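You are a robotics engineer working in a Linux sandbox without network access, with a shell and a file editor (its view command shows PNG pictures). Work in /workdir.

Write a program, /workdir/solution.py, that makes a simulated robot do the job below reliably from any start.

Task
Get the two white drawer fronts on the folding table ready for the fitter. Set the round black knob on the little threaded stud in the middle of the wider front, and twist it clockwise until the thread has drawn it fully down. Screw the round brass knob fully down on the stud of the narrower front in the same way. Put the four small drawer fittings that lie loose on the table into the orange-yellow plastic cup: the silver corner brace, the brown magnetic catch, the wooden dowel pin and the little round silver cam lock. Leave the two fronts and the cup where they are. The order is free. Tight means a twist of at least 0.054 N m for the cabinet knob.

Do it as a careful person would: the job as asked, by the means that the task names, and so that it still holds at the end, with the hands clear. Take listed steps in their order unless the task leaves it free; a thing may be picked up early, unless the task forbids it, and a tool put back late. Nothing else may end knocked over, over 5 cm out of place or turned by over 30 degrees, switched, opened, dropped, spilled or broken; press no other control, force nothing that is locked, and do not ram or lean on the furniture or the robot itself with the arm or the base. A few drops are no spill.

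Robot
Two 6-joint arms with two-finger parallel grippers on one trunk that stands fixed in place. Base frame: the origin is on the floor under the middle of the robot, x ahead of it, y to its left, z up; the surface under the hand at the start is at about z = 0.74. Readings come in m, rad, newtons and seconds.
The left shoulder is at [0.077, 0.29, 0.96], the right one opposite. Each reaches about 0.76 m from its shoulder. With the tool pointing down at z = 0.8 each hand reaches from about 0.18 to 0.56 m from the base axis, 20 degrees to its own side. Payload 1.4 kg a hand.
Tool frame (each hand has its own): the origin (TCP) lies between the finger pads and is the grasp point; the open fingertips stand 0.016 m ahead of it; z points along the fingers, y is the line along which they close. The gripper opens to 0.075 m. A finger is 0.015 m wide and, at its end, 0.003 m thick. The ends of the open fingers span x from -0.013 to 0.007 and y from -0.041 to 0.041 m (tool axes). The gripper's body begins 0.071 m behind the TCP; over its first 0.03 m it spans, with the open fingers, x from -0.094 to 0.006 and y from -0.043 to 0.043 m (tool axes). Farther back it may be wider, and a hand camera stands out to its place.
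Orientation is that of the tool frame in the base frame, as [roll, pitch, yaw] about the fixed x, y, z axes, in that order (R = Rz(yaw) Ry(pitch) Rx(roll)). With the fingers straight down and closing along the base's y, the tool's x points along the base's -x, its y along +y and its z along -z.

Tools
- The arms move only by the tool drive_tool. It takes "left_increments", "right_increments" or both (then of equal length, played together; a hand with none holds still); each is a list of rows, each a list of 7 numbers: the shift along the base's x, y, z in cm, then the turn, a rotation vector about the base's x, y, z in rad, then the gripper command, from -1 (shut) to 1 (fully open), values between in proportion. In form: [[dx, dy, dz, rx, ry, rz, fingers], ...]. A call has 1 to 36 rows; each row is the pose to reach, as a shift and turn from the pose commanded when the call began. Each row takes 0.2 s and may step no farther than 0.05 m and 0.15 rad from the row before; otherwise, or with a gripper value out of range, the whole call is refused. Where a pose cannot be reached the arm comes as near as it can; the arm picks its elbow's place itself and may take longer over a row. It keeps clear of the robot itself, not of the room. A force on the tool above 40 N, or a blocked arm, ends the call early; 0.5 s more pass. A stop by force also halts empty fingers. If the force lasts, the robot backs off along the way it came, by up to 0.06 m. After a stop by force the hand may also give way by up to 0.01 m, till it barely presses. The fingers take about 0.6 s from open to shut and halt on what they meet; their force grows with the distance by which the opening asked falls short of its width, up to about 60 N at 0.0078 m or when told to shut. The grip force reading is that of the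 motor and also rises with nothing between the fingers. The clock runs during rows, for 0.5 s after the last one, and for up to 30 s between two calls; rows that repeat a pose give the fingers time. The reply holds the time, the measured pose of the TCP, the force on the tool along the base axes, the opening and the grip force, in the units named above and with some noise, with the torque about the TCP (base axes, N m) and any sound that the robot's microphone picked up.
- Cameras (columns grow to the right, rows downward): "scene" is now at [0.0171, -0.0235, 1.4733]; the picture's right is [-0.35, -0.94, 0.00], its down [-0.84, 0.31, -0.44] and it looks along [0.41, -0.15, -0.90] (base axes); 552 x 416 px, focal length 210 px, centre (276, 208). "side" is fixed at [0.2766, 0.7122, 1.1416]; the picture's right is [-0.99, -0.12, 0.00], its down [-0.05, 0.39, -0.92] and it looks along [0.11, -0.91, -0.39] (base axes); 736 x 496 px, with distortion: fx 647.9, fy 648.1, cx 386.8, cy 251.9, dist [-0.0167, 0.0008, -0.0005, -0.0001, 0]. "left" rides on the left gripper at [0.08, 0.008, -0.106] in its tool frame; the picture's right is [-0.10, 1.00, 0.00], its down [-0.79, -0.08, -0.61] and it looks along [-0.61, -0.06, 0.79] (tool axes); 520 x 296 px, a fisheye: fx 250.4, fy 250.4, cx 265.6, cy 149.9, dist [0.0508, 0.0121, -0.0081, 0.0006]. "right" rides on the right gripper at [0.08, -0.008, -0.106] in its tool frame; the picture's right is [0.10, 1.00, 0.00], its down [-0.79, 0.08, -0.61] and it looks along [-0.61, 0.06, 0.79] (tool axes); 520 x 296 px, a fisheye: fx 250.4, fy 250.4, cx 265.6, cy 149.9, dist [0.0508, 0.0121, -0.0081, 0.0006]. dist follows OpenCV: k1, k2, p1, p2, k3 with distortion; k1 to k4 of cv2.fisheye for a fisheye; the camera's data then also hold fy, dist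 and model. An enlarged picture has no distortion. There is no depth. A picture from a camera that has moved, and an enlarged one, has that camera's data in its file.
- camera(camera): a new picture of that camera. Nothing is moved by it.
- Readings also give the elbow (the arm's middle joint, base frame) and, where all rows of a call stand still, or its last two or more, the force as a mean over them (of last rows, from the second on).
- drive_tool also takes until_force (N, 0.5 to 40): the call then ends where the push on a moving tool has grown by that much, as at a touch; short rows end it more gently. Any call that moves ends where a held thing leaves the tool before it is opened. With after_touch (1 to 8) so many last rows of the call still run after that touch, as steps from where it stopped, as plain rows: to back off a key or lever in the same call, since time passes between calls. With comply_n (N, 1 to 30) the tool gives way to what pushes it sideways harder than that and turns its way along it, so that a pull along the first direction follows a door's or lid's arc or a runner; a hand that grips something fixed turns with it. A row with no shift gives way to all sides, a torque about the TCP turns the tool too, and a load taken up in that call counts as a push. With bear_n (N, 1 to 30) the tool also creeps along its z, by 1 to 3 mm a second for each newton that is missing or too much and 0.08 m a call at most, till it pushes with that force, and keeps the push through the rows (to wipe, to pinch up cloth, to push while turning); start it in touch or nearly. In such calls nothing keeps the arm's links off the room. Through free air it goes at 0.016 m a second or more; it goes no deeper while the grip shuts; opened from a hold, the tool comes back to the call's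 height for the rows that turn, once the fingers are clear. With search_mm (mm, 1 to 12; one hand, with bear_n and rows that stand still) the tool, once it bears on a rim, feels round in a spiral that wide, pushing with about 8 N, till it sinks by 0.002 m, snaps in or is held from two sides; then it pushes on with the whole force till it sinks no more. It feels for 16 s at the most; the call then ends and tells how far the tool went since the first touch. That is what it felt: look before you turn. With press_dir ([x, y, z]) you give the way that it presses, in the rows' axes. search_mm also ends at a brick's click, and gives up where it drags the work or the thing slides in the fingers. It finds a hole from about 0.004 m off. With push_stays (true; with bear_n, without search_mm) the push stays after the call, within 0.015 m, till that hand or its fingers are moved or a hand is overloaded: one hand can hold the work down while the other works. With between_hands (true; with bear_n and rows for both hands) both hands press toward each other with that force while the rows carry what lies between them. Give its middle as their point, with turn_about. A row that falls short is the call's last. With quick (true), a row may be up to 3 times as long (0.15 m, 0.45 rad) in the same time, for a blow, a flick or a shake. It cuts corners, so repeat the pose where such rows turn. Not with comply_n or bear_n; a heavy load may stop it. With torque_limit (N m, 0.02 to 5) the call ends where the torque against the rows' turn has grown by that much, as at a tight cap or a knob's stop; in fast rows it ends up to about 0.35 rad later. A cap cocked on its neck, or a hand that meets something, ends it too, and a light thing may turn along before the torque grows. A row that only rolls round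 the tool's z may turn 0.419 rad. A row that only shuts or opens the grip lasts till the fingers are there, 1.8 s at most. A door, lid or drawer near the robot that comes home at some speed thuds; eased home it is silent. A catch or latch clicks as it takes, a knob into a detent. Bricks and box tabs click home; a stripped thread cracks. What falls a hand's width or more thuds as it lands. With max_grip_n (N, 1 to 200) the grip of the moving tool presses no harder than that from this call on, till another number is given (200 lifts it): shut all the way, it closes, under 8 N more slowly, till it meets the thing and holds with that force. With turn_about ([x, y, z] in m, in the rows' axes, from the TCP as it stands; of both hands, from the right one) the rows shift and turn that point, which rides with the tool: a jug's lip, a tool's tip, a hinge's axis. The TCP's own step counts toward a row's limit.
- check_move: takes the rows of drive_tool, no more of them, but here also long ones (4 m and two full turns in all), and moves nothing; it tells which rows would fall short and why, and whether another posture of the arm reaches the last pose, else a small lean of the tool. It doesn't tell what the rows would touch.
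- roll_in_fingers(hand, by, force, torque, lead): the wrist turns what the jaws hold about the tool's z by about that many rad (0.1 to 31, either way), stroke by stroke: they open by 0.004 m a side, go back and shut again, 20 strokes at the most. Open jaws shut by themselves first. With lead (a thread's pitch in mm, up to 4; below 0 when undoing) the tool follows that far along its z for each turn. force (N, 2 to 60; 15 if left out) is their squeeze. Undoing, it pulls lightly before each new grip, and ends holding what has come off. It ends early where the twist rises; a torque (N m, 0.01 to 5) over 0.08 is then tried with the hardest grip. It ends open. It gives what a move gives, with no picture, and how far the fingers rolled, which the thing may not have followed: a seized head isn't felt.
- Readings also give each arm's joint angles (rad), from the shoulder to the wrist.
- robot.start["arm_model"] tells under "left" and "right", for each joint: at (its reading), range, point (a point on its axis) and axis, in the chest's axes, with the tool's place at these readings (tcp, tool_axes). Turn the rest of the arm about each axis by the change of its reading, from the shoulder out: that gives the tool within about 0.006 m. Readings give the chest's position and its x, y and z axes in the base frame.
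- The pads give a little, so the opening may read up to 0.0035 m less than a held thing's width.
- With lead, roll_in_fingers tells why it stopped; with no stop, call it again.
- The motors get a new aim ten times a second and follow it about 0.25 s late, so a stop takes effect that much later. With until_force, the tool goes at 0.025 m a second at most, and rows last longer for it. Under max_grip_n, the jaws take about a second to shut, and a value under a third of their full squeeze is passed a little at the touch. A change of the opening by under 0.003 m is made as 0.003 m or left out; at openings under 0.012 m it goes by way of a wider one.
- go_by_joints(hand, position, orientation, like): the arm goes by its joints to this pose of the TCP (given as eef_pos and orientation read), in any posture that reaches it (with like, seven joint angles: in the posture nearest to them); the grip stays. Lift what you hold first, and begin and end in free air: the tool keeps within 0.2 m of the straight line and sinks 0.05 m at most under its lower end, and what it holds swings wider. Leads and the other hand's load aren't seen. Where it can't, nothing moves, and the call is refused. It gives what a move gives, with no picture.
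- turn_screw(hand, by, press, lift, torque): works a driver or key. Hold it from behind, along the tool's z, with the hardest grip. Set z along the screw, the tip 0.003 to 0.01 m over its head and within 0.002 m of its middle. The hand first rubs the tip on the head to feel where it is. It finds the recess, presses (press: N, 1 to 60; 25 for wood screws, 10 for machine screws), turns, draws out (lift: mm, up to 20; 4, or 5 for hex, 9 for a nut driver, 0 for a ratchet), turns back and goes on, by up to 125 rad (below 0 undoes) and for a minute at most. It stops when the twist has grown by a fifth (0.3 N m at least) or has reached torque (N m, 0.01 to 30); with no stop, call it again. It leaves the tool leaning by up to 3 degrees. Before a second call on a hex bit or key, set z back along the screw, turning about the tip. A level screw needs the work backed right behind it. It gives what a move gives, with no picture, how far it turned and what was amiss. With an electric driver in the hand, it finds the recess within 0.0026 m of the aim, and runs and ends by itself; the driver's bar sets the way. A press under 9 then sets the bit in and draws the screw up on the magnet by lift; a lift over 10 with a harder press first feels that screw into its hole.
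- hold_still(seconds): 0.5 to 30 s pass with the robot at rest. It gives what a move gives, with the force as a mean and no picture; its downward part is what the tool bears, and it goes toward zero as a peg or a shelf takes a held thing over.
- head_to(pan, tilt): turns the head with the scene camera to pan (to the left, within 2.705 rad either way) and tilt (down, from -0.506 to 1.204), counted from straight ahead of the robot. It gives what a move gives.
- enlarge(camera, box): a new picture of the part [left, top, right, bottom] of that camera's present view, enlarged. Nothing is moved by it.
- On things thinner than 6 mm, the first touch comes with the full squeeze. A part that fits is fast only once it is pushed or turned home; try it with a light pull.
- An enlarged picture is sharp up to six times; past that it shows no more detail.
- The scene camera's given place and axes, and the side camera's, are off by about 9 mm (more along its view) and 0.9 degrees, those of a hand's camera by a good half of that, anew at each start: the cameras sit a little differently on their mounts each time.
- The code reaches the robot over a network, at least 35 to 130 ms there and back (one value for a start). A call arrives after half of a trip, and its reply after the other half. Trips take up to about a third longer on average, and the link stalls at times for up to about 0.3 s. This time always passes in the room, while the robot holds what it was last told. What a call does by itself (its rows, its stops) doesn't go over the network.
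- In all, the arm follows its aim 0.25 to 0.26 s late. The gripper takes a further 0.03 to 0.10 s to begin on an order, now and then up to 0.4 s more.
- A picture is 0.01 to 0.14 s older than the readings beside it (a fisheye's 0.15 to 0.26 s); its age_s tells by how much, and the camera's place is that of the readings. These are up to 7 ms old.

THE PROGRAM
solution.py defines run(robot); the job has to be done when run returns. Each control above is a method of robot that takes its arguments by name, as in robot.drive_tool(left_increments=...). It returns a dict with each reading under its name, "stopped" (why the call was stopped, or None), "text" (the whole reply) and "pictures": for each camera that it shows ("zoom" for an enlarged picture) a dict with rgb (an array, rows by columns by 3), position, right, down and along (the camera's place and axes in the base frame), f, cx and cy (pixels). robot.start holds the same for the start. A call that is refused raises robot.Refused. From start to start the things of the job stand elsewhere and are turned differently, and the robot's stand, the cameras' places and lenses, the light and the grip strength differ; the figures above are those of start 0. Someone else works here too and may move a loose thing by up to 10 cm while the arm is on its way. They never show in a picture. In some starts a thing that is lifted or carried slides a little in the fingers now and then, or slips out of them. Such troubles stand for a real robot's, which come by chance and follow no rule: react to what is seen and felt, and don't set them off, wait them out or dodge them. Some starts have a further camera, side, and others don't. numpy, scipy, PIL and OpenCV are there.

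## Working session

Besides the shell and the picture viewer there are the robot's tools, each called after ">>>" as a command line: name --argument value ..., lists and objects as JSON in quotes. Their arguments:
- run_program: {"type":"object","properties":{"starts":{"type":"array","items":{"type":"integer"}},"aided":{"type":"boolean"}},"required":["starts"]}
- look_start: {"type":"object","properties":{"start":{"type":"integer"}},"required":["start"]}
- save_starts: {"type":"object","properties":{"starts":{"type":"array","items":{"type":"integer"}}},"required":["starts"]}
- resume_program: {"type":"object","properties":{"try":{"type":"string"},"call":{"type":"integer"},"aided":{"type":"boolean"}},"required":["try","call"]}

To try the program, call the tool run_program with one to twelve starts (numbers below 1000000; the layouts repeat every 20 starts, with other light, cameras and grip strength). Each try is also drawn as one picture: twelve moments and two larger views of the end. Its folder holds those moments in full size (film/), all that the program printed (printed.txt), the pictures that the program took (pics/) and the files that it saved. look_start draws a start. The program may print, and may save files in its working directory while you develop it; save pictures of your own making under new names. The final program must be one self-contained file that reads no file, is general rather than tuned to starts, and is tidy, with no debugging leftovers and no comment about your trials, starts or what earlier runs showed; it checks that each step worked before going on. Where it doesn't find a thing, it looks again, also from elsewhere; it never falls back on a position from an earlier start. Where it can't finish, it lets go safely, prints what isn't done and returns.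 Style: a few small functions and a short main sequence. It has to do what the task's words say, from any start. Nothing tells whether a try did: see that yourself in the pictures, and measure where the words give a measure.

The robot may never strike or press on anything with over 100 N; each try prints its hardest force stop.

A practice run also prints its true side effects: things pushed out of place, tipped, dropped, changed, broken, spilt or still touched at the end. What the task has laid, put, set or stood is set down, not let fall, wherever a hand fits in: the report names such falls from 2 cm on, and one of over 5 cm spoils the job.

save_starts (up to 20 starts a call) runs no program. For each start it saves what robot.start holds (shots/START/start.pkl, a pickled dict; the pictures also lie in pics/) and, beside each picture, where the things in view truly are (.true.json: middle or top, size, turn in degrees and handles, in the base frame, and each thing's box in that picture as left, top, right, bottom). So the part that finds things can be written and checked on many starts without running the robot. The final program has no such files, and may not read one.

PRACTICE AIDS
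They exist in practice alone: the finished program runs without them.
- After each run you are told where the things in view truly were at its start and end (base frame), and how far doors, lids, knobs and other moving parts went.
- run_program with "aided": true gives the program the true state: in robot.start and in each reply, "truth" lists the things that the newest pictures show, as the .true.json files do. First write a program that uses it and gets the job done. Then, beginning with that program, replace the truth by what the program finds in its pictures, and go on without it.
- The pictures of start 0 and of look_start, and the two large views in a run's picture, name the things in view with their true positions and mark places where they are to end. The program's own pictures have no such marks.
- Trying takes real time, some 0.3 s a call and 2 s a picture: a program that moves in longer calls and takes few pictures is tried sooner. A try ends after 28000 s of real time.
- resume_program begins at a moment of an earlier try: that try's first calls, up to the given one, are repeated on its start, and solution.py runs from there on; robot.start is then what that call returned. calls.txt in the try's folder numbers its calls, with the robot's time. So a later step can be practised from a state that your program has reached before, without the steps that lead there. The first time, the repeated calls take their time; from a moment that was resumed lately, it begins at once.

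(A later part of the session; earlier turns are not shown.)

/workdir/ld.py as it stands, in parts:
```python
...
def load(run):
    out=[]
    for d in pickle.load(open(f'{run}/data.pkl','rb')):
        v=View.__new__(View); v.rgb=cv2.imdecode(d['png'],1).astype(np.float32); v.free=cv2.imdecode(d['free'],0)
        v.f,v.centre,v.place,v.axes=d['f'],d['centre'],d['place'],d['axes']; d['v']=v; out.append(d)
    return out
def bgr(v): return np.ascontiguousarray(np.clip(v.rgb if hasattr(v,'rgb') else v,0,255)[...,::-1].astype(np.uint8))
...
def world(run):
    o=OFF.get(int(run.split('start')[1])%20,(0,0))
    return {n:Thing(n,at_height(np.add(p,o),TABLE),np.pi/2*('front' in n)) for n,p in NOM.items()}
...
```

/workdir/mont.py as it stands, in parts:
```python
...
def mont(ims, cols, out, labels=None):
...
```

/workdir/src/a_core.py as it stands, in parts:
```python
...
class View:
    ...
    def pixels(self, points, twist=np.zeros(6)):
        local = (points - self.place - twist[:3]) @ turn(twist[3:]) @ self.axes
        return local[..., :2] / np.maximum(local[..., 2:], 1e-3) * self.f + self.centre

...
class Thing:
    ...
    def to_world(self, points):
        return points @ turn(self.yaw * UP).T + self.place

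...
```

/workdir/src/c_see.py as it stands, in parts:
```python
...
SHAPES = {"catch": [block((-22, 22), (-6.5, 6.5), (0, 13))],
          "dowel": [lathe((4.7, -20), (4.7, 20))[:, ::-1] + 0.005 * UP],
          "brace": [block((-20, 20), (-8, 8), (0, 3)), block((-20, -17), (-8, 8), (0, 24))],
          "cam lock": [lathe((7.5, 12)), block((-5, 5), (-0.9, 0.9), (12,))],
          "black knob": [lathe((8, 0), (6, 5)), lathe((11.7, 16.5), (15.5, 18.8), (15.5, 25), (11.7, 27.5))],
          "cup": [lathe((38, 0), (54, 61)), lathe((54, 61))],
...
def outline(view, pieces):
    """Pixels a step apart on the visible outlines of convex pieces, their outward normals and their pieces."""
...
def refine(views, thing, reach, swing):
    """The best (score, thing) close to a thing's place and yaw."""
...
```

```bash
cd /workdir; cat ld.py; cat mont.py; for s in 0 11 4; do echo "=== $s"; cut -c1-200 runs/009_start$s/dev.txt | grep -v -e learn -e 'found' -e '   down' | grep -e '==' -e TROUBLE -e 'spot cup' -e 'round cup' -e release -e touch -e END -e 'gap' -e stroke -e pull; done
```

```text
import pickle,glob,os
from mont import mont
for f in ('a_core','b_arm','c_see','d_plan'):
    if os.path.exists(f'/workdir/src/{f}.py'): exec(compile(open(f'/workdir/src/{f}.py').read(),f,'exec'))
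def log(*a): pass
def keep(*a,**k): pass
def mm(v): return (np.asarray(v)*1000).round(1)
def dg(v): return np.degrees(v).round(1)
np.set_printoptions(suppress=True,precision=3,linewidth=200)
def load(run):
    out=[]
    for d in pickle.load(open(f'{run}/data.pkl','rb')):
        v=View.__new__(View); v.rgb=cv2.imdecode(d['png'],1).astype(np.float32); v.free=cv2.imdecode(d['free'],0)
        v.f,v.centre,v.place,v.axes=d['f'],d['centre'],d['place'],d['axes']; d['v']=v; out.append(d)
    return out
def bgr(v): return np.ascontiguousarray(np.clip(v.rgb if hasattr(v,'rgb') else v,0,255)[...,::-1].astype(np.uint8))
def crop(v,P,r,size=130):
    u=v.pixels(P); k=r*v.f/norm(P-v.place); return cv2.resize(cv2.getRectSubPix(bgr(v),(int(2*k),int(2*k)),tuple(map(float,u))),(size,size),interpolation=cv2.INTER_CUBIC)
NOM={'wide front':(.41,-.16),'narrow front':(.4,.14),'cup':(.56,-.01),'catch':(.54,-.13),'brace':(.54,-.2),'dowel':(.53,.11),'cam lock':(.53,.18),'black knob':(.27,-.1),'brass knob':(.27,.08)}
OFF={11:(.1,.05),12:(.1,.05),4:(.05,-.1),14:(.05,-.1),16:(-.05,-.1),19:(-.05,-.1),1:(.05,.05),7:(0,-.1),10:(0,-.05),13:(.05,-.05),17:(.05,-.05),15:(.05,0)}
def world(run):
    o=OFF.get(int(run.split('start')[1])%20,(0,0))
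    return {n:Thing(n,at_height(np.add(p,o),TABLE),np.pi/2*('front' in n)) for n,p in NOM.items()}
def tiles_of(run,D):
    if '/006_' in run:
        W=world(run); tw,_,_=fit_fronts(D[0]['v'],[W['wide front'],W['narrow front']],(0.02,0.03),(1e-4,1e-4),24)
        vs=[d['v'] for d in D[1:5]]
        for v in vs: v.nudge(tw)
        return vs
    return [d['v'] for d in D if d['tag']=='tile'][:4]
def tint_at(v,P,r=2):
    usual = np.median(tints(np.log(v.rgb[::8, ::8] + 10))[v.free[::8, ::8] > 0], 0)
    u=v.pixels(P).round().astype(int)
    return np.median(tints(np.log(v.rgb[u[1]-r:u[1]+r+1,u[0]-r:u[0]+r+1]+10)).reshape(-1,3),0)-usual
import sys, cv2, numpy as np, os
def mont(ims, cols, out, labels=None):
    h=max(i.shape[0] for i in ims); w=max(i.shape[1] for i in ims)
    rows=(len(ims)+cols-1)//cols
    M=np.zeros((rows*h,cols*w,3),np.uint8)
    for k,i in enumerate(ims):
        if i.ndim==2: i=cv2.cvtColor(i,cv2.COLOR_GRAY2BGR)
        y,x=k//cols*h,k%cols*w
        M[y:y+i.shape[0],x:x+i.shape[1]]=i
        if labels: cv2.putText(M,str(labels[k]),(x+3,y+13),0,0.45,(0,255,255),1)
    cv2.imwrite(out,M)
if __name__=='__main__':
    cols=int(sys.argv[1]); sc=float(sys.argv[2]); fs=sys.argv[3:]
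    mont([cv2.resize(cv2.imread(f),None,fx=sc,fy=sc,interpolation=cv2.INTER_AREA) for f in fs],cols,'/tmp/m.png',[os.path.basename(f)[:-4] for f in fs])
=== 0
== dowel 8 53 7.6
  touch 2.0 lean 10.0 off [ 1.1 -0.   0.1]
   spot cup 0.54 [ 2.1 -5.7] 0.0
   round cup [-0.7  1.5  1.9] [0.2 0.2] 0.8
  release lean 28.0 low 8.0 cup [556.6 -11.9 741.9] [555.4  -7.8 740. ] room 10.0
== cam lock 51 243 94.0
  touch 3.0 lean 5.0 off [-2.8 -0.3  0.8]
   spot cup 0.52 [ 3.1 -4.4] 0.0
   round cup [-2.   1.2  2.9] [0.2 0.2] 0.8
  release lean 28.0 low 8.0 cup [556.3 -10.9 742.9] [555.4  -7.8 740. ] room 9.6
== catch 78 369 142.3
  touch 1.9 lean 10.0 off [-2.3 -0.2 -0. ]
   spot cup 0.25 [-14.6 -31.1] 0.0
TROUBLE catch the cup is not where it was 115
== brace 130 599 226.2
  touch 1.3 lean 0.0 off [ 0.2  0.1 -0. ]
   spot cup 0.59 [4.3 2.9] 0.0
   round cup [ 0.1 -1.   2.2] [-0.6  0.2] 0.81
  release lean 24.0 low 8.0 cup [560.1  -6.  742.2] [555.8  -7.3 740. ] room 8.0
== black knob 172 805 320.6
  pull 1.2
  pulled # 220 t 401.6 tcp [ 407.9 -157.6  796.2] z [-0.8  1.3] j6 1.571 F [ 1.9  2.  -2.9] T [ 0.03 -0.03  0.02] w 0.0304 23.3
  gap 8.1 foot [ 407.5 -156.4  767.6] front [ 408.1 -156.5  740.5] 90.0 # 227 [('deep d', [0.412, -0.16, 0.749], 90.0, 0, 0.74), ('cabine', [0.412, -0.16, 0.782], -121.0, 0, 0.767)]
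  stroke 3.42 # 235 t 443.6 tcp [ 407.8 -158.1  793.6] z [ 0.9 -1. ] j6 1.491 F [-2.4  0.2 -0.4] T [ 0.02  0.09 -0.06] w 0.0308 24.2
  gap 5.8 foot [ 407.8 -153.8  765.5] front [ 408.5 -154.1  740.7] 90.0 # 242 [('deep d', [0.412, -0.158, 0.749], 90.0, 0, 0.74), ('cabine', [0.412, -0.158, 0.78], 44.0, 0, 0.765)]
  stroke 3.55 # 251 t 482.7 tcp [ 408.2 -155.4  791. ] z [ 0.4 -0.7] j6 1.627 F [ 3.5  0.6 -0.2] T [-0.06 -0.04  0.06] w 0.0308 23.9
  gap 3.7 foot [ 408.  -152.4  763.1] front [ 408.7 -152.6  740.3] 90.0 # 258 [('deep d', [0.412, -0.156, 0.749], 90.0, 0, 0.74), ('cabine', [0.412, -0.156, 0.777], -160.0, 0, 0.763)]
  stroke 3.56 # 267 t 526.9 tcp [ 408.2 -155.8  788.1] z [ 0.5 -0.8] j6 1.625 F [4.3 2.6 0.9] T [-0.12  0.14  0.08] w 0.031 24.2
  gap 1.4 foot [ 407.6 -151.8  760.9] front [ 408.2 -152.   740.4] 89.9 # 274 [('deep d', [0.412, -0.155, 0.749], 90.0, 0, 0.74), ('cabine', [0.412, -0.155, 0.775], -3.0, 0, 0.761)]
  stroke 0.66 # 281 t 554.6 tcp [ 407.9 -152.1  789.5] z [-0.  -0.6] j6 -1.045 F [-2.8 -1.3  1.4] T [-0.04  0.09  0.07] w 0.031 24.3
  gap 0.4 foot [ 407.8 -151.4  760. ] front [ 408.4 -151.6  740.6] 89.9 # 356 [('deep d', [0.411, -0.155, 0.749], 90.0, 0, 0.74), ('cabine', [0.411, -0.155, 0.774], -98.0, 0, 0.76)]
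  stroke 0.00 # 363 t 628.7 tcp [ 407.6 -152.   788.8] z [-0.1 -0.2] j6 -1.689 F [1.2 1.5 3. ] T [-0.06  0.1  -0.07] w 0.0306 24.0
  final gap 0.1 # 401 [('deep d', [0.411, -0.155, 0.749], 88.0, 0, 0.74), ('cabine', [0.411, -0.155, 0.774], -123.0, 0, 0.759)]
== brass knob 402 1813 660.1
  pull 0.9
  pulled # 465 t 765.1 tcp [395.7 142.9 793.3] z [0.  0.3] j6 -1.566 F [ 1.6 -1.7 -3.2] T [ 0.05 -0.02  0.05] w 0.0306 23.9
  gap 5.7 foot [395.4 141.7 764.8] front [395.5 142.2 740. ] 90.0 # 472 [('small ', [0.4, 0.14, 0.749], 90.0, 0, 0.74), ('cabine', [0.4, 0.14, 0.78], -77.0, 0, 0.765)]
  stroke 3.55 # 479 t 803.0 tcp [398.4 142.7 791.8] z [-0.3 -0.4] j6 -1.623 F [ 1.3 -0.7  1.8] T [-0.02  0.04  0.06] w 0.0308 23.0
  gap 3.6 foot [397.6 142.3 762.8] front [397.6 142.3 740.2] 89.8 # 486 [('small ', [0.402, 0.141, 0.749], 90.0, 0, 0.74), ('cabine', [0.402, 0.141, 0.777], 80.0, 0, 0.763)]
  stroke 3.55 # 495 t 844.5 tcp [401.4 142.7 789.9] z [-0.2 -0.5] j6 -1.613 F [ 2.9 -1.4  1.5] T [0.09 0.1  0.05] w 0.031 23.9
  gap 1.4 foot [400.9 143.2 760.3] front [401.3 142.4 740. ] 90.1 # 502 [('small ', [0.406, 0.142, 0.749], 90.0, 0, 0.74), ('cabine', [0.406, 0.142, 0.775], -123.0, 0, 0.761)]
  stroke 1.90 # 510 t 881.3 tcp [400.1 145.2 786.8] z [-0.8  0.8] j6 -0.059 F [-1.3  1.   3.1] T [-0.01 -0.04  0.11] w 0.0308 23.8
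  final gap -0.0 # 533 [('small ', [0.407, 0.144, 0.749], 88.0, 0, 0.74), ('cabine', [0.407, 0.144, 0.774], 116.0, 0, 0.759)]
== catch 534 2479 902.1
  touch 2.5 lean 10.0 off [-2.1 -1.3 -0.2]
   spot cup 0.26 [-9.3 -0.5] 0.0
TROUBLE catch the cup is not where it was 551
== catch 566 2657 957.2
  touch 1.5 lean 5.0 off [ 1.2 -0.6 -0. ]
   spot cup 0.32 [-4.1  1.1] 0.0
TROUBLE catch the cup is not where it was 601
END ['catch'] 2893
=== 11
== dowel 8 56 7.6
  touch 3.3 lean 30.0 off [-5.   0.1 -0.2]
   spot cup 0.56 [  7.4 -11.8] 0.0
   round cup [-6.8  5.6  5.1] [-0.4 -0.3] 0.84
  release lean 44.0 low 19.0 cup [659.7  29.5 745.1] [658.8  36.  740. ] room 11.1
== cam lock 54 239 96.8
  touch 2.6 lean 25.0 off [-3.6 -0.5 -0.3]
   spot cup 0.53 [  7.5 -11.9] 0.0
   round cup [-6.6  6.   5. ] [-0.8 -0.9] 0.88
  release lean 44.0 low 19.0 cup [660.6  29.4 745. ] [658.8  36.  740. ] room 8.0
== catch 82 356 142.0
  touch 4.5 lean 40.0 off [-7.5 -1.5 -0.3]
   spot cup 0.49 [15.4 10.7] 0.0
   round cup [-11.   -9.2   5.7] [ 0.3 -0.4] 0.87
  release lean 56.0 low 30.0 cup [663.5  37.8 745.7] [658.8  36.  740. ] room 9.1
== brace 128 526 217.7
  touch 3.4 lean 30.0 off [-2.4  0.6 -0.2]
   spot cup 0.49 [15.2 14.1] 0.0
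   round cup [-10.8 -12.5   5.6] [ 0.4 -0.4] 0.83
  release lean 52.0 low 13.0 cup [663.6  38.  745.6] [658.8  36.  740. ] room 1.3
== black knob 155 651 262.6
  pull 0.8
  pulled # 196 t 321.8 tcp [ 508.7 -116.2  796.5] z [-1.3 -0.4] j6 -0.817 F [-14.2  -6.   -1.8] T [ 0.05 -0.4   0.07] w 0.031 22.1
  gap 8.2 foot [ 507.4 -114.1  768.2] front [ 507.8 -114.   741. ] 90.1 # 203 [('deep d', [0.51, -0.11, 0.749], 90.0, 0, 0.74), ('cabine', [0.51, -0.11, 0.781], 35.0, 0, 0.767)]
  stroke 0.95 # 211 t 348.1 tcp [ 509.2 -113.   798.3] z [ 0.2 -0.1] j6 -0.761 F [-8.  -4.   0.4] T [ 0.07 -0.19  0.06] w 0.031 22.1
  gap 7.6 foot [ 507.4 -114.1  767.4] front [ 507.8 -114.1  740.8] 90.0 # 218 [('deep d', [0.51, -0.11, 0.749], 90.0, 0, 0.74), ('cabine', [0.51, -0.11, 0.781], -20.0, 0, 0.766)]
  stroke 0.94 # 226 t 374.4 tcp [ 508.4 -114.1  794.9] z [0.1 0.4] j6 -0.77 F [-6.6 -2.2  0.3] T [-0.05 -0.07  0.08] w 0.031 21.7
  gap 7.2 foot [ 506.4 -114.3  766.6] front [ 506.8 -114.3  740.5] 90.0 # 233 [('deep d', [0.509, -0.111, 0.749], 90.0, 0, 0.74), ('cabine', [0.509, -0.111, 0.78], -74.0, 0, 0.766)]
  stroke 0.94 # 241 t 400.0 tcp [ 508.3 -113.9  797.1] z [0.8 0. ] j6 -0.766 F [-7.4 -3.1  0.7] T [0.03 0.15 0.11] w 0.031 21.9
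  gap 6.6 foot [ 506.8 -114.6  766.1] front [ 507.2 -114.3  740.5] 89.9 # 248 [('deep d', [0.51, -0.111, 0.749], 90.0, 0, 0.74), ('cabine', [0.51, -0.111, 0.779], -129.0, 0, 0.765)]
  stroke 0.94 # 256 t 426.7 tcp [ 507.5 -114.9  795.5] z [ 0.3 -0.1] j6 -0.771 F [-4.8 -2.8  0.7] T [-0.03  0.16  0.09] w 0.031 22.4
  gap 5.9 foot [ 506.2 -114.4  765.5] front [ 506.7 -114.3  740.5] 89.9 # 263 [('deep d', [0.509, -0.111, 0.749], 90.0, 0, 0.74), ('cabine', [0.509, -0.111, 0.779], 177.0, 0, 0.764)]
  stroke 0.95 # 271 t 452.3 tcp [ 507.1 -113.6  792.1] z [-0.1  0.3] j6 -0.771 F [-13.5  -6.4   1.6] T [ 0.1  -0.02  0.09] w 0.031 22.2
  gap 5.3 foot [ 505.9 -115.2  764.8] front [ 506.2 -115.2  740.5] 89.9 # 278 [('deep d', [0.509, -0.111, 0.749], 90.0, 0, 0.74), ('cabine', [0.509, -0.111, 0.778], 123.0, 0, 0.764)]
  stroke 0.95 # 286 t 478.6 tcp [ 507.4 -115.7  792.7] z [ 0.  -0.2] j6 -0.764 F [-5.6 -2.7  1.1] T [ 0.11 -0.01  0.05] w 0.031 22.0
  gap 4.7 foot [ 506.  -114.9  764.1] front [ 506.4 -114.9  740.4] 89.9 # 293 [('deep d', [0.509, -0.111, 0.749], 90.0, 0, 0.74), ('cabine', [0.509, -0.111, 0.778], 69.0, 0, 0.763)]
  stroke 0.95 # 300 t 501.9 tcp [ 506.  -116.2  788.7] z [-0.3  0.2] j6 -0.768 F [-9.8 -4.9  0.1] T [-0.02 -0.05  0.05] w 0.031 21.6
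  gap 3.9 foot [ 504.9 -115.4  763.5] front [ 505.3 -115.7  740.6] 89.8 # 307 [('deep d', [0.508, -0.112, 0.749], 90.0, 0, 0.74), ('cabine', [0.508, -0.112, 0.777], 14.0, 0, 0.763)]
  stroke 0.94 # 315 t 527.8 tcp [ 507.2 -113.5  792. ] z [0.3 0.3] j6 -0.766 F [-6.1 -2.5  0.3] T [0.02 0.19 0.06] w 0.031 22.1
  gap 3.5 foot [ 505.  -114.9  762.8] front [ 505.5 -114.9  740.3] 89.8 # 322 [('deep d', [0.508, -0.111, 0.749], 90.0, 0, 0.74), ('cabine', [0.508, -0.111, 0.776], -40.0, 0, 0.762)]
  stroke 0.95 # 329 t 551.4 tcp [ 506.5 -114.7  789.8] z [0.2 0.4] j6 -0.766 F [-7.7 -2.1  1.7] T [-0.03  0.    0.06] w 0.031 22.0
  gap 2.9 foot [ 505.5 -116.2  762.4] front [ 505.9 -116.1  740.5] 89.7 # 336 [('deep d', [0.508, -0.111, 0.749], 90.0, 0, 0.74), ('cabine', [0.508, -0.111, 0.776], -95.0, 0, 0.761)]
  stroke 0.95 # 344 t 577.2 tcp [ 506.6 -116.   789.5] z [-0.1  0. ] j6 -0.766 F [-0.7 -0.3  0.8] T [-0.03  0.04  0.05] w 0.031 22.2
  gap 2.2 foot [ 504.7 -115.6  761.3] front [ 505.1 -115.7  740.1] 89.8 # 351 [('deep d', [0.508, -0.111, 0.749], 90.0, 0, 0.74), ('cabine', [0.508, -0.111, 0.775], -149.0, 0, 0.761)]
  stroke 0.95 # 359 t 602.8 tcp [ 505.1 -116.2  789.9] z [-0.  -0.3] j6 -0.768 F [-7.2 -2.9  0.7] T [-0.03 -0.11  0.08] w 0.031 22.3
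  gap 1.8 foot [ 504.2 -115.7  761. ] front [ 504.6 -115.3  740.3] 89.8 # 366 [('deep d', [0.507, -0.112, 0.749], 90.0, 0, 0.74), ('cabine', [0.507, -0.112, 0.775], 156.0, 0, 0.76)]
  stroke 0.94 # 371 t 622.3 tcp [ 505.4 -114.8  789.2] z [ 0.3 -0.3] j6 -0.77 F [-5.2 -2.6 -0.1] T [0.02 0.06 0.06] w 0.031 21.9
  gap 0.9 foot [ 503.5 -115.3  760.2] front [ 503.9 -115.5  740.3] 89.6 # 378 [('deep d', [0.507, -0.111, 0.749], 90.0, 0, 0.74), ('cabine', [0.507, -0.111, 0.774], 102.0, 0, 0.76)]
  stroke 0.19 # 386 t 644.4 tcp [ 502.4 -114.1  787. ] z [-0. -0.] j6 -1.497 F [3.5 2.2 1.3] T [ 0.06 -0.06 -0.01] w 0.031 22.4
  final gap 0.8 # 412 [('deep d', [0.505, -0.111, 0.749], 87.0, 0, 0.74), ('cabine', [0.505, -0.111, 0.774], 78.0, 0, 0.759)]
== brass knob 413 1744 665.7
  pull 1.1
  pulled # 461 t 750.9 tcp [494.7 187.4 798.7] z [0.6 0.2] j6 -1.595 F [-0.5 -0.8 -1.9] T [ 0.04 -0.01  0.06] w 0.0306 26.9
  gap 8.0 foot [495.  184.7 767.7] front [495.3 185.  740.7] 89.9 # 468 [('small ', [0.498, 0.189, 0.749], 90.0, 0, 0.74), ('cabine', [0.498, 0.189, 0.782], -84.0, 0, 0.767)]
  stroke 3.55 # 475 t 789.5 tcp [495.5 185.8 794.6] z [-0.  -0.7] j6 -1.646 F [ 2.6 -1.9  1.1] T [-0.05 -0.06  0.01] w 0.0306 21.9
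  gap 5.6 foot [494.8 186.1 765.5] front [495.  185.1 740.9] 89.7 # 482 [('small ', [0.498, 0.19, 0.749], 90.0, 0, 0.74), ('cabine', [0.498, 0.19, 0.78], 73.0, 0, 0.765)]
  stroke 3.55 # 490 t 831.0 tcp [495.1 186.7 792.8] z [ 0.4 -0.4] j6 -1.635 F [ 2.6 -0.7  2.2] T [-0.04  0.1   0.03] w 0.031 22.1
  gap 3.4 foot [494.5 187.7 763.1] front [494.8 184.9 740.6] 89.5 # 497 [('small ', [0.498, 0.192, 0.749], 90.0, 0, 0.74), ('cabine', [0.498, 0.192, 0.777], -130.0, 0, 0.763)]
  stroke 3.55 # 504 t 869.9 tcp [494.8 188.1 789.6] z [0.  0.1] j6 -1.635 F [ 3.3 -2.   1.4] T [-0.11 -0.03  0.06] w 0.031 22.4
  gap 1.3 foot [493.9 188.9 760.7] front [494.2 184.9 740.4] 89.2 # 511 [('small ', [0.498, 0.194, 0.749], 89.0, 0, 0.74), ('cabine', [0.498, 0.194, 0.775], 26.0, 0, 0.761)]
  stroke 0.40 # 519 t 897.5 tcp [492.3 186.8 787.6] z [-0.1 -0.3] j6 1.314 F [-5.5  1.2  1.2] T [0.   0.01 0.06] w 0.0306 21.4
  gap 0.3 foot [491.8 189.4 759.9] front [491.8 184.5 740.6] 89.0 # 594 [('small ', [0.495, 0.195, 0.749], 89.0, 0, 0.74), ('cabine', [0.495, 0.195, 0.774], -54.0, 0, 0.76)]
  stroke 0.00 # 601 t 969.8 tcp [491.2 188.8 786.9] z [-0.2 -0.2] j6 1.712 F [-0.5 -1.   3.2] T [0.12 0.03 0.04] w 0.031 22.0
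  final gap 0.0 # 651 [('small ', [0.495, 0.196, 0.749], 87.0, 0, 0.74), ('cabine', [0.495, 0.196, 0.774], -87.0, 0, 0.759)]
TROUBLE survey the cup is not in sight 659
TROUBLE survey the cup is not in sight 667
END [] 2936
=== 4
== dowel 8 56 7.0
  touch 4.1 lean 40.0 off [-8.3 -1.2 -0.3]
   spot cup 0.63 [ 3.2 -0.4] 0.0
   round cup [-3.4 -0.3  4.3] [-0.2  0.4] 0.72
  release lean 24.0 low 8.0 cup [ 610.4 -103.4  744.3] [ 611.  -102.6  740. ] room 14.3
== cam lock 57 281 110.9
  touch 5.7 lean 40.0 off [-10.1  -8.7  -2.1]
   spot cup 0.61 [ 3.3 -0.3] 0.0
   round cup [-1.9 -0.9  2.7] [-0.1  0.1] 0.75
  release lean 24.0 low 8.0 cup [ 612.3 -103.9  742.7] [ 611.  -102.6  740. ] room 11.3
== catch 88 415 166.7
  touch 3.0 lean 15.0 off [-3.9 -0.6 -0.4]
   spot cup 0.64 [4.1 3.7] 0.0
   round cup [-5.3 -1.5  3.9] [-0.1  0.6] 0.72
  release lean 24.0 low 8.0 cup [ 609.3 -100.5  743.9] [ 611.  -102.6  740. ] room 10.1
== brace 118 553 219.1
TROUBLE brace the brace is not where it was 125
== black knob 135 627 237.0
  pull 1.0
  pulled # 199 t 371.2 tcp [ 460.8 -256.2  793.2] z [1.  0.7] j6 1.674 F [ 3.4 -0.7 -3.8] T [ 0.08 -0.15  0.05] w 0.0306 21.2
  gap 6.4 foot [ 461.5 -254.9  765.6] front [ 461.8 -255.   740.2] 90.8 # 206 [('deep d', [0.46, -0.261, 0.749], 90.0, 0, 0.74), ('cabine', [0.46, -0.261, 0.78], -114.0, 0, 0.765)]
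  stroke 3.56 # 215 t 415.0 tcp [ 461.5 -257.1  791. ] z [ 1.  -0.5] j6 1.726 F [ 5.  -0.5  1.2] T [-0.08  0.19  0.04] w 0.0302 26.4
  gap 4.1 foot [ 461.5 -255.   763.4] front [ 461.9 -255.2  740.3] 90.8 # 222 [('deep d', [0.46, -0.261, 0.749], 90.0, 0, 0.74), ('cabine', [0.46, -0.261, 0.777], 41.0, 0, 0.763)]
  stroke 3.55 # 229 t 451.6 tcp [ 461.3 -257.7  788.7] z [ 0.5 -0.1] j6 1.716 F [ 3.8 -0.7  1.2] T [-0.11 -0.12  0.  ] w 0.0306 21.4
  gap 1.8 foot [ 461.6 -255.1  761. ] front [ 461.9 -255.3  740.1] 90.8 # 236 [('deep d', [0.46, -0.261, 0.749], 90.0, 0, 0.74), ('cabine', [0.46, -0.261, 0.775], -162.0, 0, 0.761)]
  stroke 1.89 # 244 t 486.6 tcp [ 463.5 -257.1  787.3] z [ 0.5 -0.4] j6 0.157 F [-0.5 -0.3  1.5] T [0.01 0.04 0.16] w 0.0306 20.4
  final gap 1.4 # 288 [('deep d', [0.46, -0.261, 0.749], 88.0, 0, 0.74), ('cabine', [0.46, -0.261, 0.774], 79.0, 0, 0.759)]
== brass knob 289 1406 526.3
  pull 0.5
  pulled # 358 t 644.4 tcp [446.   43.9 796.4] z [2.8 0.6] j6 -1.674 F [ 2.2 -0.7 -2.2] T [-0.04 -0.18  0.02] w 0.0306 21.3
  gap 5.5 foot [446.2  46.  765.2] front [445.7  46.  740.7] 90.7 # 365 [('small ', [0.45, 0.04, 0.749], 90.0, 0, 0.74), ('cabine', [0.45, 0.04, 0.78], -81.0, 0, 0.765)]
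  stroke 3.55 # 372 t 680.4 tcp [447.   44.7 791.9] z [ 0.8 -0.8] j6 -1.742 F [ 3.7 -2.1  1.2] T [-0.01  0.02  0.03] w 0.0302 26.5
  gap 3.3 foot [445.3  46.8 762.6] front [445.   46.1 740.3] 90.7 # 379 [('small ', [0.449, 0.041, 0.749], 90.0, 0, 0.74), ('cabine', [0.449, 0.041, 0.777], 75.0, 0, 0.763)]
  stroke 3.56 # 387 t 721.6 tcp [446.9  45.8 787.3] z [ 0.5 -0.9] j6 -1.752 F [ 3.7 -3.7 -0.7] T [0.12 0.09 0.06] w 0.0306 21.6
  gap 1.1 foot [444.6  47.3 760.4] front [444.4  46.1 740.4] 90.4 # 394 [('small ', [0.449, 0.041, 0.749], 90.0, 0, 0.74), ('cabine', [0.449, 0.041, 0.775], -128.0, 0, 0.761)]
  stroke 1.89 # 402 t 757.1 tcp [445.1  45.8 789.7] z [-0.4 -0.4] j6 -0.161 F [-5.4  3.7  0.8] T [-0.14  0.    0.11] w 0.0306 20.7
  final gap 0.5 # 431 [('small ', [0.448, 0.042, 0.749], 87.0, 0, 0.74), ('cabine', [0.448, 0.042, 0.774], 111.0, 0, 0.759)]
== brace 432 2103 784.3
  touch 2.6 lean 15.0 off [-3.1 -0.5  0. ]
   spot cup 0.63 [-0.4  6.6] 0.0
   round cup [-2.9 -1.5  1.6] [-0.3  0.3] 0.72
  release lean 24.0 low 13.0 cup [ 609.7 -101.   741.6] [ 613.2 -105.9  740. ] room 9.5
TROUBLE survey the cup is not in sight 466
END [] 2350
```

```bash
cd /workdir; cat > /tmp/a.py <<'E'
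from ld import *
ims=[];lab=[]
for run in ('runs/009_start0','runs/009_start16','runs/009_start11'):
    D=load(run)
    for d in D:
        if d['tag']=='cup':
            v=d['v']; im=bgr(v); im[v.free==0]//=2
            W=world(run); c=W['cup']
            for pc in SHAPES['cup'][1:]:
                for u in v.pixels(c.to_world(pc)): cv2.circle(im,tuple(map(int,u)),2,(255,0,0),-1)
            ims.append(cv2.resize(im,None,fx=.6,fy=.6,interpolation=cv2.INTER_AREA)); lab.append(run[-7:]+str(d['meta']['n']))
mont(ims,4,'/tmp/m.png',lab); print(len(ims), ims[0].shape)
E
PYTHONPATH=. python3 /tmp/a.py
```

```text
Traceback (most recent call last):
  File "/tmp/a.py", line 1, in <module>
    from ld import *
  File "/workdir/ld.py", line 2, in <module>
    from mont import mont
  File "/workdir/mont.py", line 1, in <module>
    import sys, cv2, numpy as np, os
ModuleNotFoundError: No module named 'cv2'
```

View /tmp/m.png

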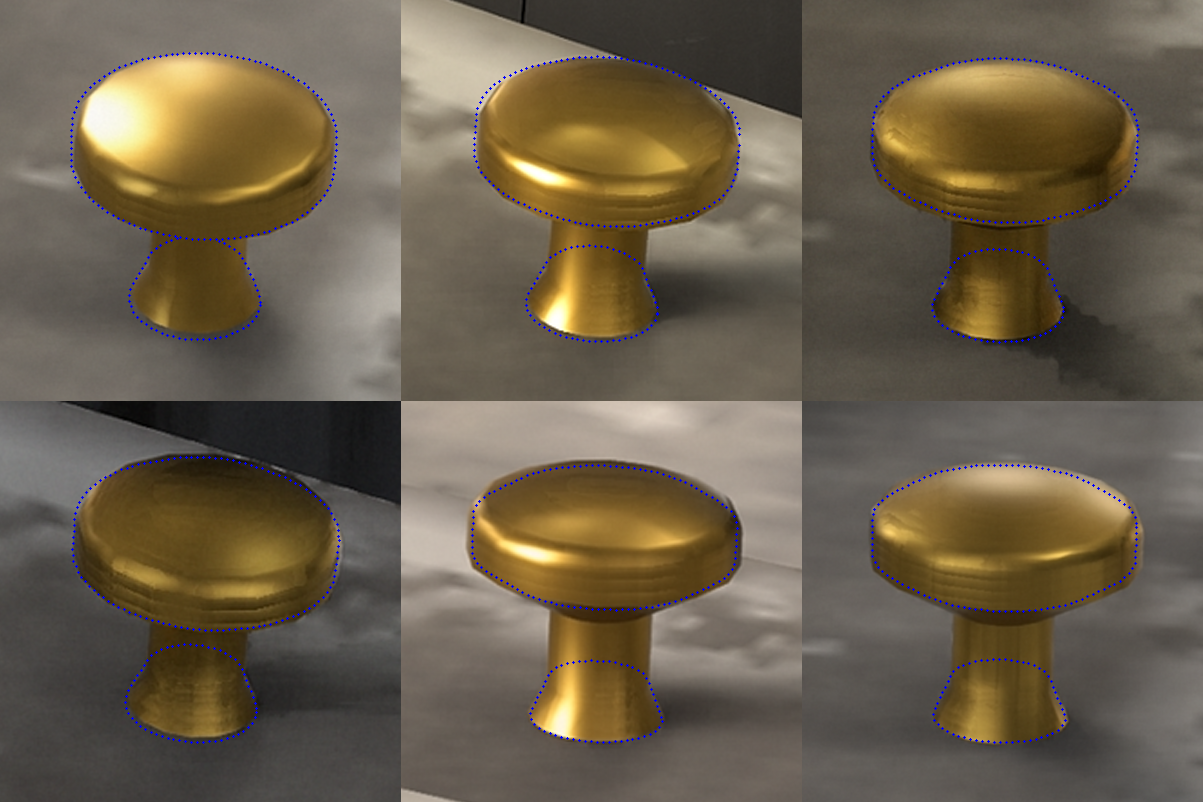

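```bash
cd /workdir; echo $PYTHONPATH; cp /tmp/a.py t_a.py; python3 t_a.py
```

```text
13 (312, 312, 3)
```

View /tmp/m.png

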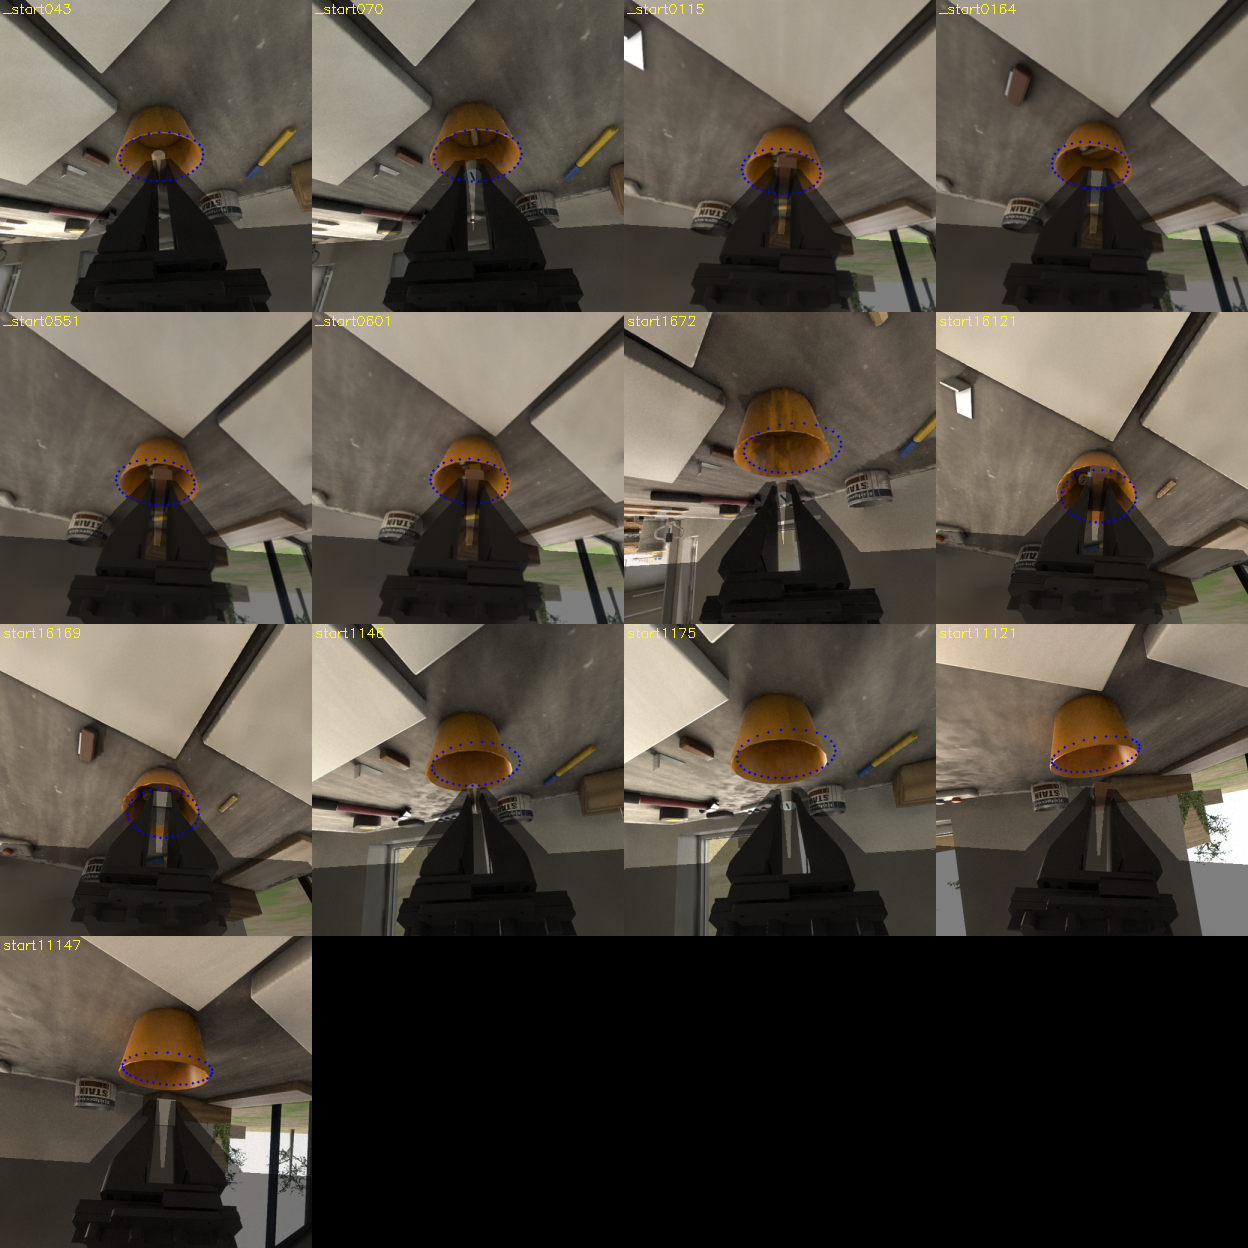

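```bash
cd /workdir; grep -n -A12 '== brace 118' runs/009_start4/dev.txt | cut -c1-200; grep -n 'found brace\|found cup' runs/009_start4/dev.txt | cut -c1-200; grep -e fine -e 'to turn' -e stroke -e STOP runs/009_start0/dev.txt | sed -e "s/(\('deep d\|'small \)[^)]*\], \([-0-9.]*\), 0, 0.74)/front \2/" -e "s/('cabine', \[[^]]*\]//" | cut -c1-170
```

```text
61:== brace 118 553 219.1
62-  grasp right [ 577.9 -293.9  757. ] z [14.8  0.3] y [-1.2 57.3  0. ] 42.0
63-   spot brace 0.73 [ 3.5 -2.1] -0.0
64-   spot brace 0.37 [-6.2  0.1] 4.4
65-TROUBLE brace the brace is not where it was 125
66-fronts [(0.9, 467.2, -234.4, 740.0, 90.0), (0.92, 455.8, 63.0, 740.0, 89.4)]
67-  found cup [(0.54, 613.0, -106.0, 740.0, 0.0, False), (0.48, 614.0, -107.0, 740.0, 0.0, False)]
68-  found black knob [(0.81, 322.0, -196.0, 740.0, 0.0, False), (0.31, 827.0, -528.0, 740.0, 0.0, True), (0.31, 531.0, -542.0, 740.0, 0.0, True)]
69-  found brass knob [(0.82, 319.0, -16.0, 740.0, 0.0, False), (0.24, 627.0, -146.0, 740.0, 0.0, True), (0.22, 740.0, 55.0, 740.0, 0.0, True)]
70-  found dowel [(0.54, 576.0, 231.0, 740.0, 90.8, True), (0.43, 747.0, 38.0, 740.0, 133.6, True), (0.43, 838.0, 251.0, 740.0, 88.0, True)]
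71-  found cam lock [(0.41, 565.0, -288.0, 740.0, 92.0, True), (0.37, 254.0, -163.0, 740.0, 102.0, True), (0.33, 724.0, 61.0, 740.0, 34.0, False)]
72-  found catch [(0.47, 568.0, 230.0, 740.0, 97.6, True), (0.46, 829.0, 254.0, 740.0, 86.8, True), (0.36, 607.0, 220.0, 740.0, -5.2, True)]
73-  found brace [(0.71, 593.0, -293.0, 740.0, 1.6, False), (0.54, 384.0, -129.0, 759.0, 274.8, True), (0.53, 522.0, -122.0, 759.0, -2.8, True)]
2:  found cup [(0.81, 611.0, -103.0, 740.0, 0.0, False), (0.81, 612.0, -102.0, 740.0, 0.0, False)]
8:  found brace [(0.72, 593.0, -294.0, 740.0, 1.2, False), (0.54, 384.0, -129.0, 759.0, 274.8, True), (0.53, 523.0, -122.0, 759.0, -2.8, True)]
67:  found cup [(0.54, 613.0, -106.0, 740.0, 0.0, False), (0.48, 614.0, -107.0, 740.0, 0.0, False)]
73:  found brace [(0.71, 593.0, -293.0, 740.0, 1.6, False), (0.54, 384.0, -129.0, 759.0, 274.8, True), (0.53, 522.0, -122.0, 759.0, -2.8, True)]
232:  found cup [(0.44, 618.0, -105.0, 740.0, 0.0, False), (0.4, 618.0, -106.0, 740.0, 0.0, False)]
236:  found brace [(0.46, 226.0, 211.0, 740.0, 41.2, True), (0.44, 225.0, 211.0, 740.0, 221.2, True), (0.44, 528.0, -123.0, 759.0, -6.4, True)]
  to turn 9.164703603984588 11.263596422426806
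   # 235 drive_tool STOP stopped in row 22 (right hand): the torque grew by the amount asked; the commanded pose is now the measured on
  stroke 3.42 # 235 t 443.6 tcp [ 407.8 -158.1  793.6] z [ 0.9 -1. ] j6 1.491 F [-2.4  0.2 -0.4] T [ 0.02  0.09 -0.06] w 0.0308 24.2
  to turn 7.844986151550158 7.844986151550158
  stroke 3.55 # 251 t 482.7 tcp [ 408.2 -155.4  791. ] z [ 0.4 -0.7] j6 1.627 F [ 3.5  0.6 -0.2] T [-0.06 -0.04  0.06] w 0.0308 23.9
  to turn 4.295433405999039 4.372600472636032
  stroke 3.56 # 267 t 526.9 tcp [ 408.2 -155.8  788.1] z [ 0.5 -0.8] j6 1.625 F [4.3 2.6 0.9] T [-0.12  0.14  0.08] w 0.031 24.2
  to turn 0.8144909228290502 0.8144909228290502
  stroke 0.66 # 281 t 554.6 tcp [ 407.9 -152.1  789.5] z [-0.  -0.6] j6 -1.045 F [-2.8 -1.3  1.4] T [-0.04  0.09  0.07] w 0.031 24.3
    fine 0.04 along -0.0 T [-0.03 -0.02  0.06] F [-4.1 -2.7  1.5] # 286 [front 90.0, , -44.0, 0, 0.76)]
    fine 0.08 along -0.0 T [-0.07  0.05  0.11] F [-2.3 -1.4  1.4] # 289 [front 90.0, , -46.0, 0, 0.76)]
    fine 0.13 along -0.0 T [-0.05 -0.05  0.07] F [-3.  -1.4  1.9] # 292 [front 90.0, , -49.0, 0, 0.76)]
    fine 0.18 along -0.0 T [-0.06 -0.06  0.09] F [-5.5 -1.5  2.1] # 295 [front 90.0, , -51.0, 0, 0.76)]
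    fine 0.22 along -0.0 T [-0.02  0.02  0.08] F [-3.8 -2.2  2.3] # 298 [front 90.0, , -54.0, 0, 0.76)]
    fine 0.27 along -0.1 T [-0.08 -0.11  0.08] F [-4.  -2.4  1.3] # 301 [front 90.0, , -57.0, 0, 0.76)]
    fine 0.30 along -0.0 T [-0.03  0.01  0.06] F [-3.1 -1.2  1.5] # 304 [front 90.0, , -59.0, 0, 0.76)]
    fine 0.35 along 0.0 T [-0.07  0.04  0.09] F [-3.5 -1.8  1.5] # 307 [front 90.0, , -62.0, 0, 0.76)]
    fine 0.40 along -0.0 T [-0.07 -0.07  0.08] F [-2.   0.4  2.8] # 310 [front 90.0, , -64.0, 0, 0.76)]
    fine 0.44 along 0.0 T [-0.02 -0.01  0.09] F [-3.3 -0.9  2.4] # 313 [front 90.0, , -67.0, 0, 0.76)]
    fine 0.48 along 0.0 T [-0.03  0.02  0.09] F [-2.4 -1.3  2.2] # 316 [front 90.0, , -69.0, 0, 0.76)]
    fine 0.53 along 0.0 T [ 0.   -0.02  0.09] F [-3.1 -1.6  2.2] # 319 [front 90.0, , -72.0, 0, 0.76)]
    fine 0.58 along 0.0 T [-0.05 -0.06  0.03] F [-4.7 -2.1  2.3] # 322 [front 90.0, , -75.0, 0, 0.76)]
    fine 0.62 along 0.0 T [ 0.02 -0.03  0.08] F [-3.9 -2.   2.4] # 325 [front 90.0, , -77.0, 0, 0.76)]
    fine 0.67 along 0.0 T [-0.03 -0.07  0.07] F [-4.4 -1.8  2. ] # 328 [front 90.0, , -80.0, 0, 0.76)]
    fine 0.71 along 0.0 T [-0.07 -0.03  0.08] F [-2.3 -0.8  3.4] # 331 [front 90.0, , -82.0, 0, 0.76)]
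    fine 0.75 along 0.0 T [-0.09  0.03  0.06] F [-0.4 -0.1  3.9] # 334 [front 90.0, , -85.0, 0, 0.76)]
    fine 0.80 along -0.0 T [-0.02 -0.02  0.09] F [-2.5 -1.4  3. ] # 337 [front 90.0, , -88.0, 0, 0.76)]
    fine 0.84 along 0.0 T [-0.09 -0.09  0.09] F [-3.7 -2.   2.4] # 340 [front 90.0, , -90.0, 0, 0.76)]
    fine 0.89 along -0.0 T [-0.06 -0.04  0.15] F [-3.5 -2.   3.9] # 343 [front 90.0, , -93.0, 0, 0.76)]
    fine 0.93 along -0.0 T [-0.04 -0.07  0.11] F [-3.7 -2.5  3.2] # 346 [front 90.0, , -95.0, 0, 0.76)]
    fine 0.97 along 0.0 T [-0.12 -0.06  0.09] F [-2.  -0.3  3.5] # 349 [front 90.0, , -98.0, 0, 0.76)]
  to turn -0.8155724160145497 -0.8155724160145497
  stroke 0.00 # 363 t 628.7 tcp [ 407.6 -152.   788.8] z [-0.1 -0.2] j6 -1.689 F [1.2 1.5 3. ] T [-0.06  0.1  -0.07] w 0.0306 24.0
    fine 0.03 along 0.0 T [ 0.   -0.02  0.08] F [-3.7 -1.   2.6] # 368 [front 90.0, , -100.0, 0, 0.76)]
    fine 0.08 along -0.1 T [0.05 0.08 0.13] F [-2.3 -2.1  3.1] # 371 [front 90.0, , -103.0, 0, 0.759)]
    fine 0.13 along -0.1 T [ 0.1  -0.01  0.07] F [-2.6 -1.2  1.8] # 374 [front 90.0, , -106.0, 0, 0.759)]
    fine 0.18 along -0.1 T [ 0.03 -0.03  0.13] F [-3.1 -2.9  1.9] # 377 [front 90.0, , -108.0, 0, 0.759)]
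    fine 0.22 along -0.0 T [-0.01  0.03  0.12] F [-3.  -1.8  3. ] # 380 [front 90.0, , -110.0, 0, 0.759)]
    fine 0.26 along 0.1 T [-0.04  0.06  0.14] F [-2.9 -1.6  2.8] # 383 [front 90.0, , -113.0, 0, 0.759)]
    fine 0.30 along 0.0 T [0.   0.14 0.14] F [-2.3 -1.8  2.2] # 386 [front 90.0, , -115.0, 0, 0.759)]
    fine 0.35 along 0.1 T [ 0.02 -0.02  0.12] F [-2.3 -1.7  1.4] # 389 [front 90.0, , -118.0, 0, 0.759)]
    fine 0.39 along 0.1 T [-0.09  0.13  0.2 ] F [-0.8  0.   2.7] # 392 [front 90.0, , -120.0, 0, 0.759)]
    fine 0.43 along 1.3 T [ 0.04 -0.12  0.3 ] F [-3.6 -1.5  1.6] # 395 [front 89.0, , -122.0, 0, 0.759)]
  to turn 9.163051262069583 9.163051262069583
  stroke 3.55 # 479 t 803.0 tcp [398.4 142.7 791.8] z [-0.3 -0.4] j6 -1.623 F [ 1.3 -0.7  1.8] T [-0.02  0.04  0.06] w 0.0308 23.0
  to turn 5.6121078446779435 5.6121078446779435
  stroke 3.55 # 495 t 844.5 tcp [401.4 142.7 789.9] z [-0.2 -0.5] j6 -1.613 F [ 2.9 -1.4  1.5] T [0.09 0.1  0.05] w 0.031 23.9
  to turn 2.06432406514445 2.06432406514445
  stroke 1.90 # 510 t 881.3 tcp [400.1 145.2 786.8] z [-0.8  0.8] j6 -0.059 F [-1.3  1.   3.1] T [-0.01 -0.04  0.11] w 0.0308 23.8
    fine 0.05 along 0.1 T [0.05 0.09 0.12] F [ 1.6 -0.1  2.7] # 515 [front 90.0, , 125.0, 0, 0.759)]
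    fine 0.09 along 0.0 T [0.   0.07 0.14] F [-0.5  1.8  0.7] # 518 [front 90.0, , 123.0, 0, 0.759)]
    fine 0.14 along 0.1 T [ 0.   -0.04  0.14] F [0.8 0.3 1.7] # 521 [front 90.0, , 120.0, 0, 0.759)]
    fine 0.18 along 0.3 T [0.01 0.06 0.13] F [ 2.2 -0.6  0.4] # 524 [front 90.0, , 118.0, 0, 0.759)]
    fine 0.21 along 1.9 T [0.05 0.11 0.32] F [ 4.  -2.6 -0.3] # 527 [front 88.0, , 116.0, 0, 0.759)]
```

```bash
cd /workdir; cat > t_a.py <<'E'
from ld import *
ims=[];lab=[]
for run in ('runs/009_start0','runs/009_start4','runs/009_start16','runs/009_start11'):
    D=load(run)
    for d in D:
        if d['tag'] in ('brace','catch'):
            v=d['v']; im=bgr(v); im[v.free==0]//=2
            W=world(run); c=W[d['tag']]
            s,t=refine([v],c,0.025,np.radians(12))
            px,_,_=outline(v,[t.to_world(p) for p in SHAPES[t.name]])
            for u in px[::8]: cv2.circle(im,tuple(map(int,u)),1,(255,0,0),-1)
            u=v.pixels(t.place); im=cv2.getRectSubPix(im,(300,300),tuple(map(float,u)))
            ims.append(cv2.resize(im,None,fx=.7,fy=.7,interpolation=cv2.INTER_AREA)); lab.append(run[-3:]+' '+str(d['meta']['n'])+' %.2f'%s)
mont(ims,6,'/tmp/m.png',lab); print(len(ims), ims[0].shape)
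E
python3 t_a.py
```

```text
22 (210, 210, 3)
```

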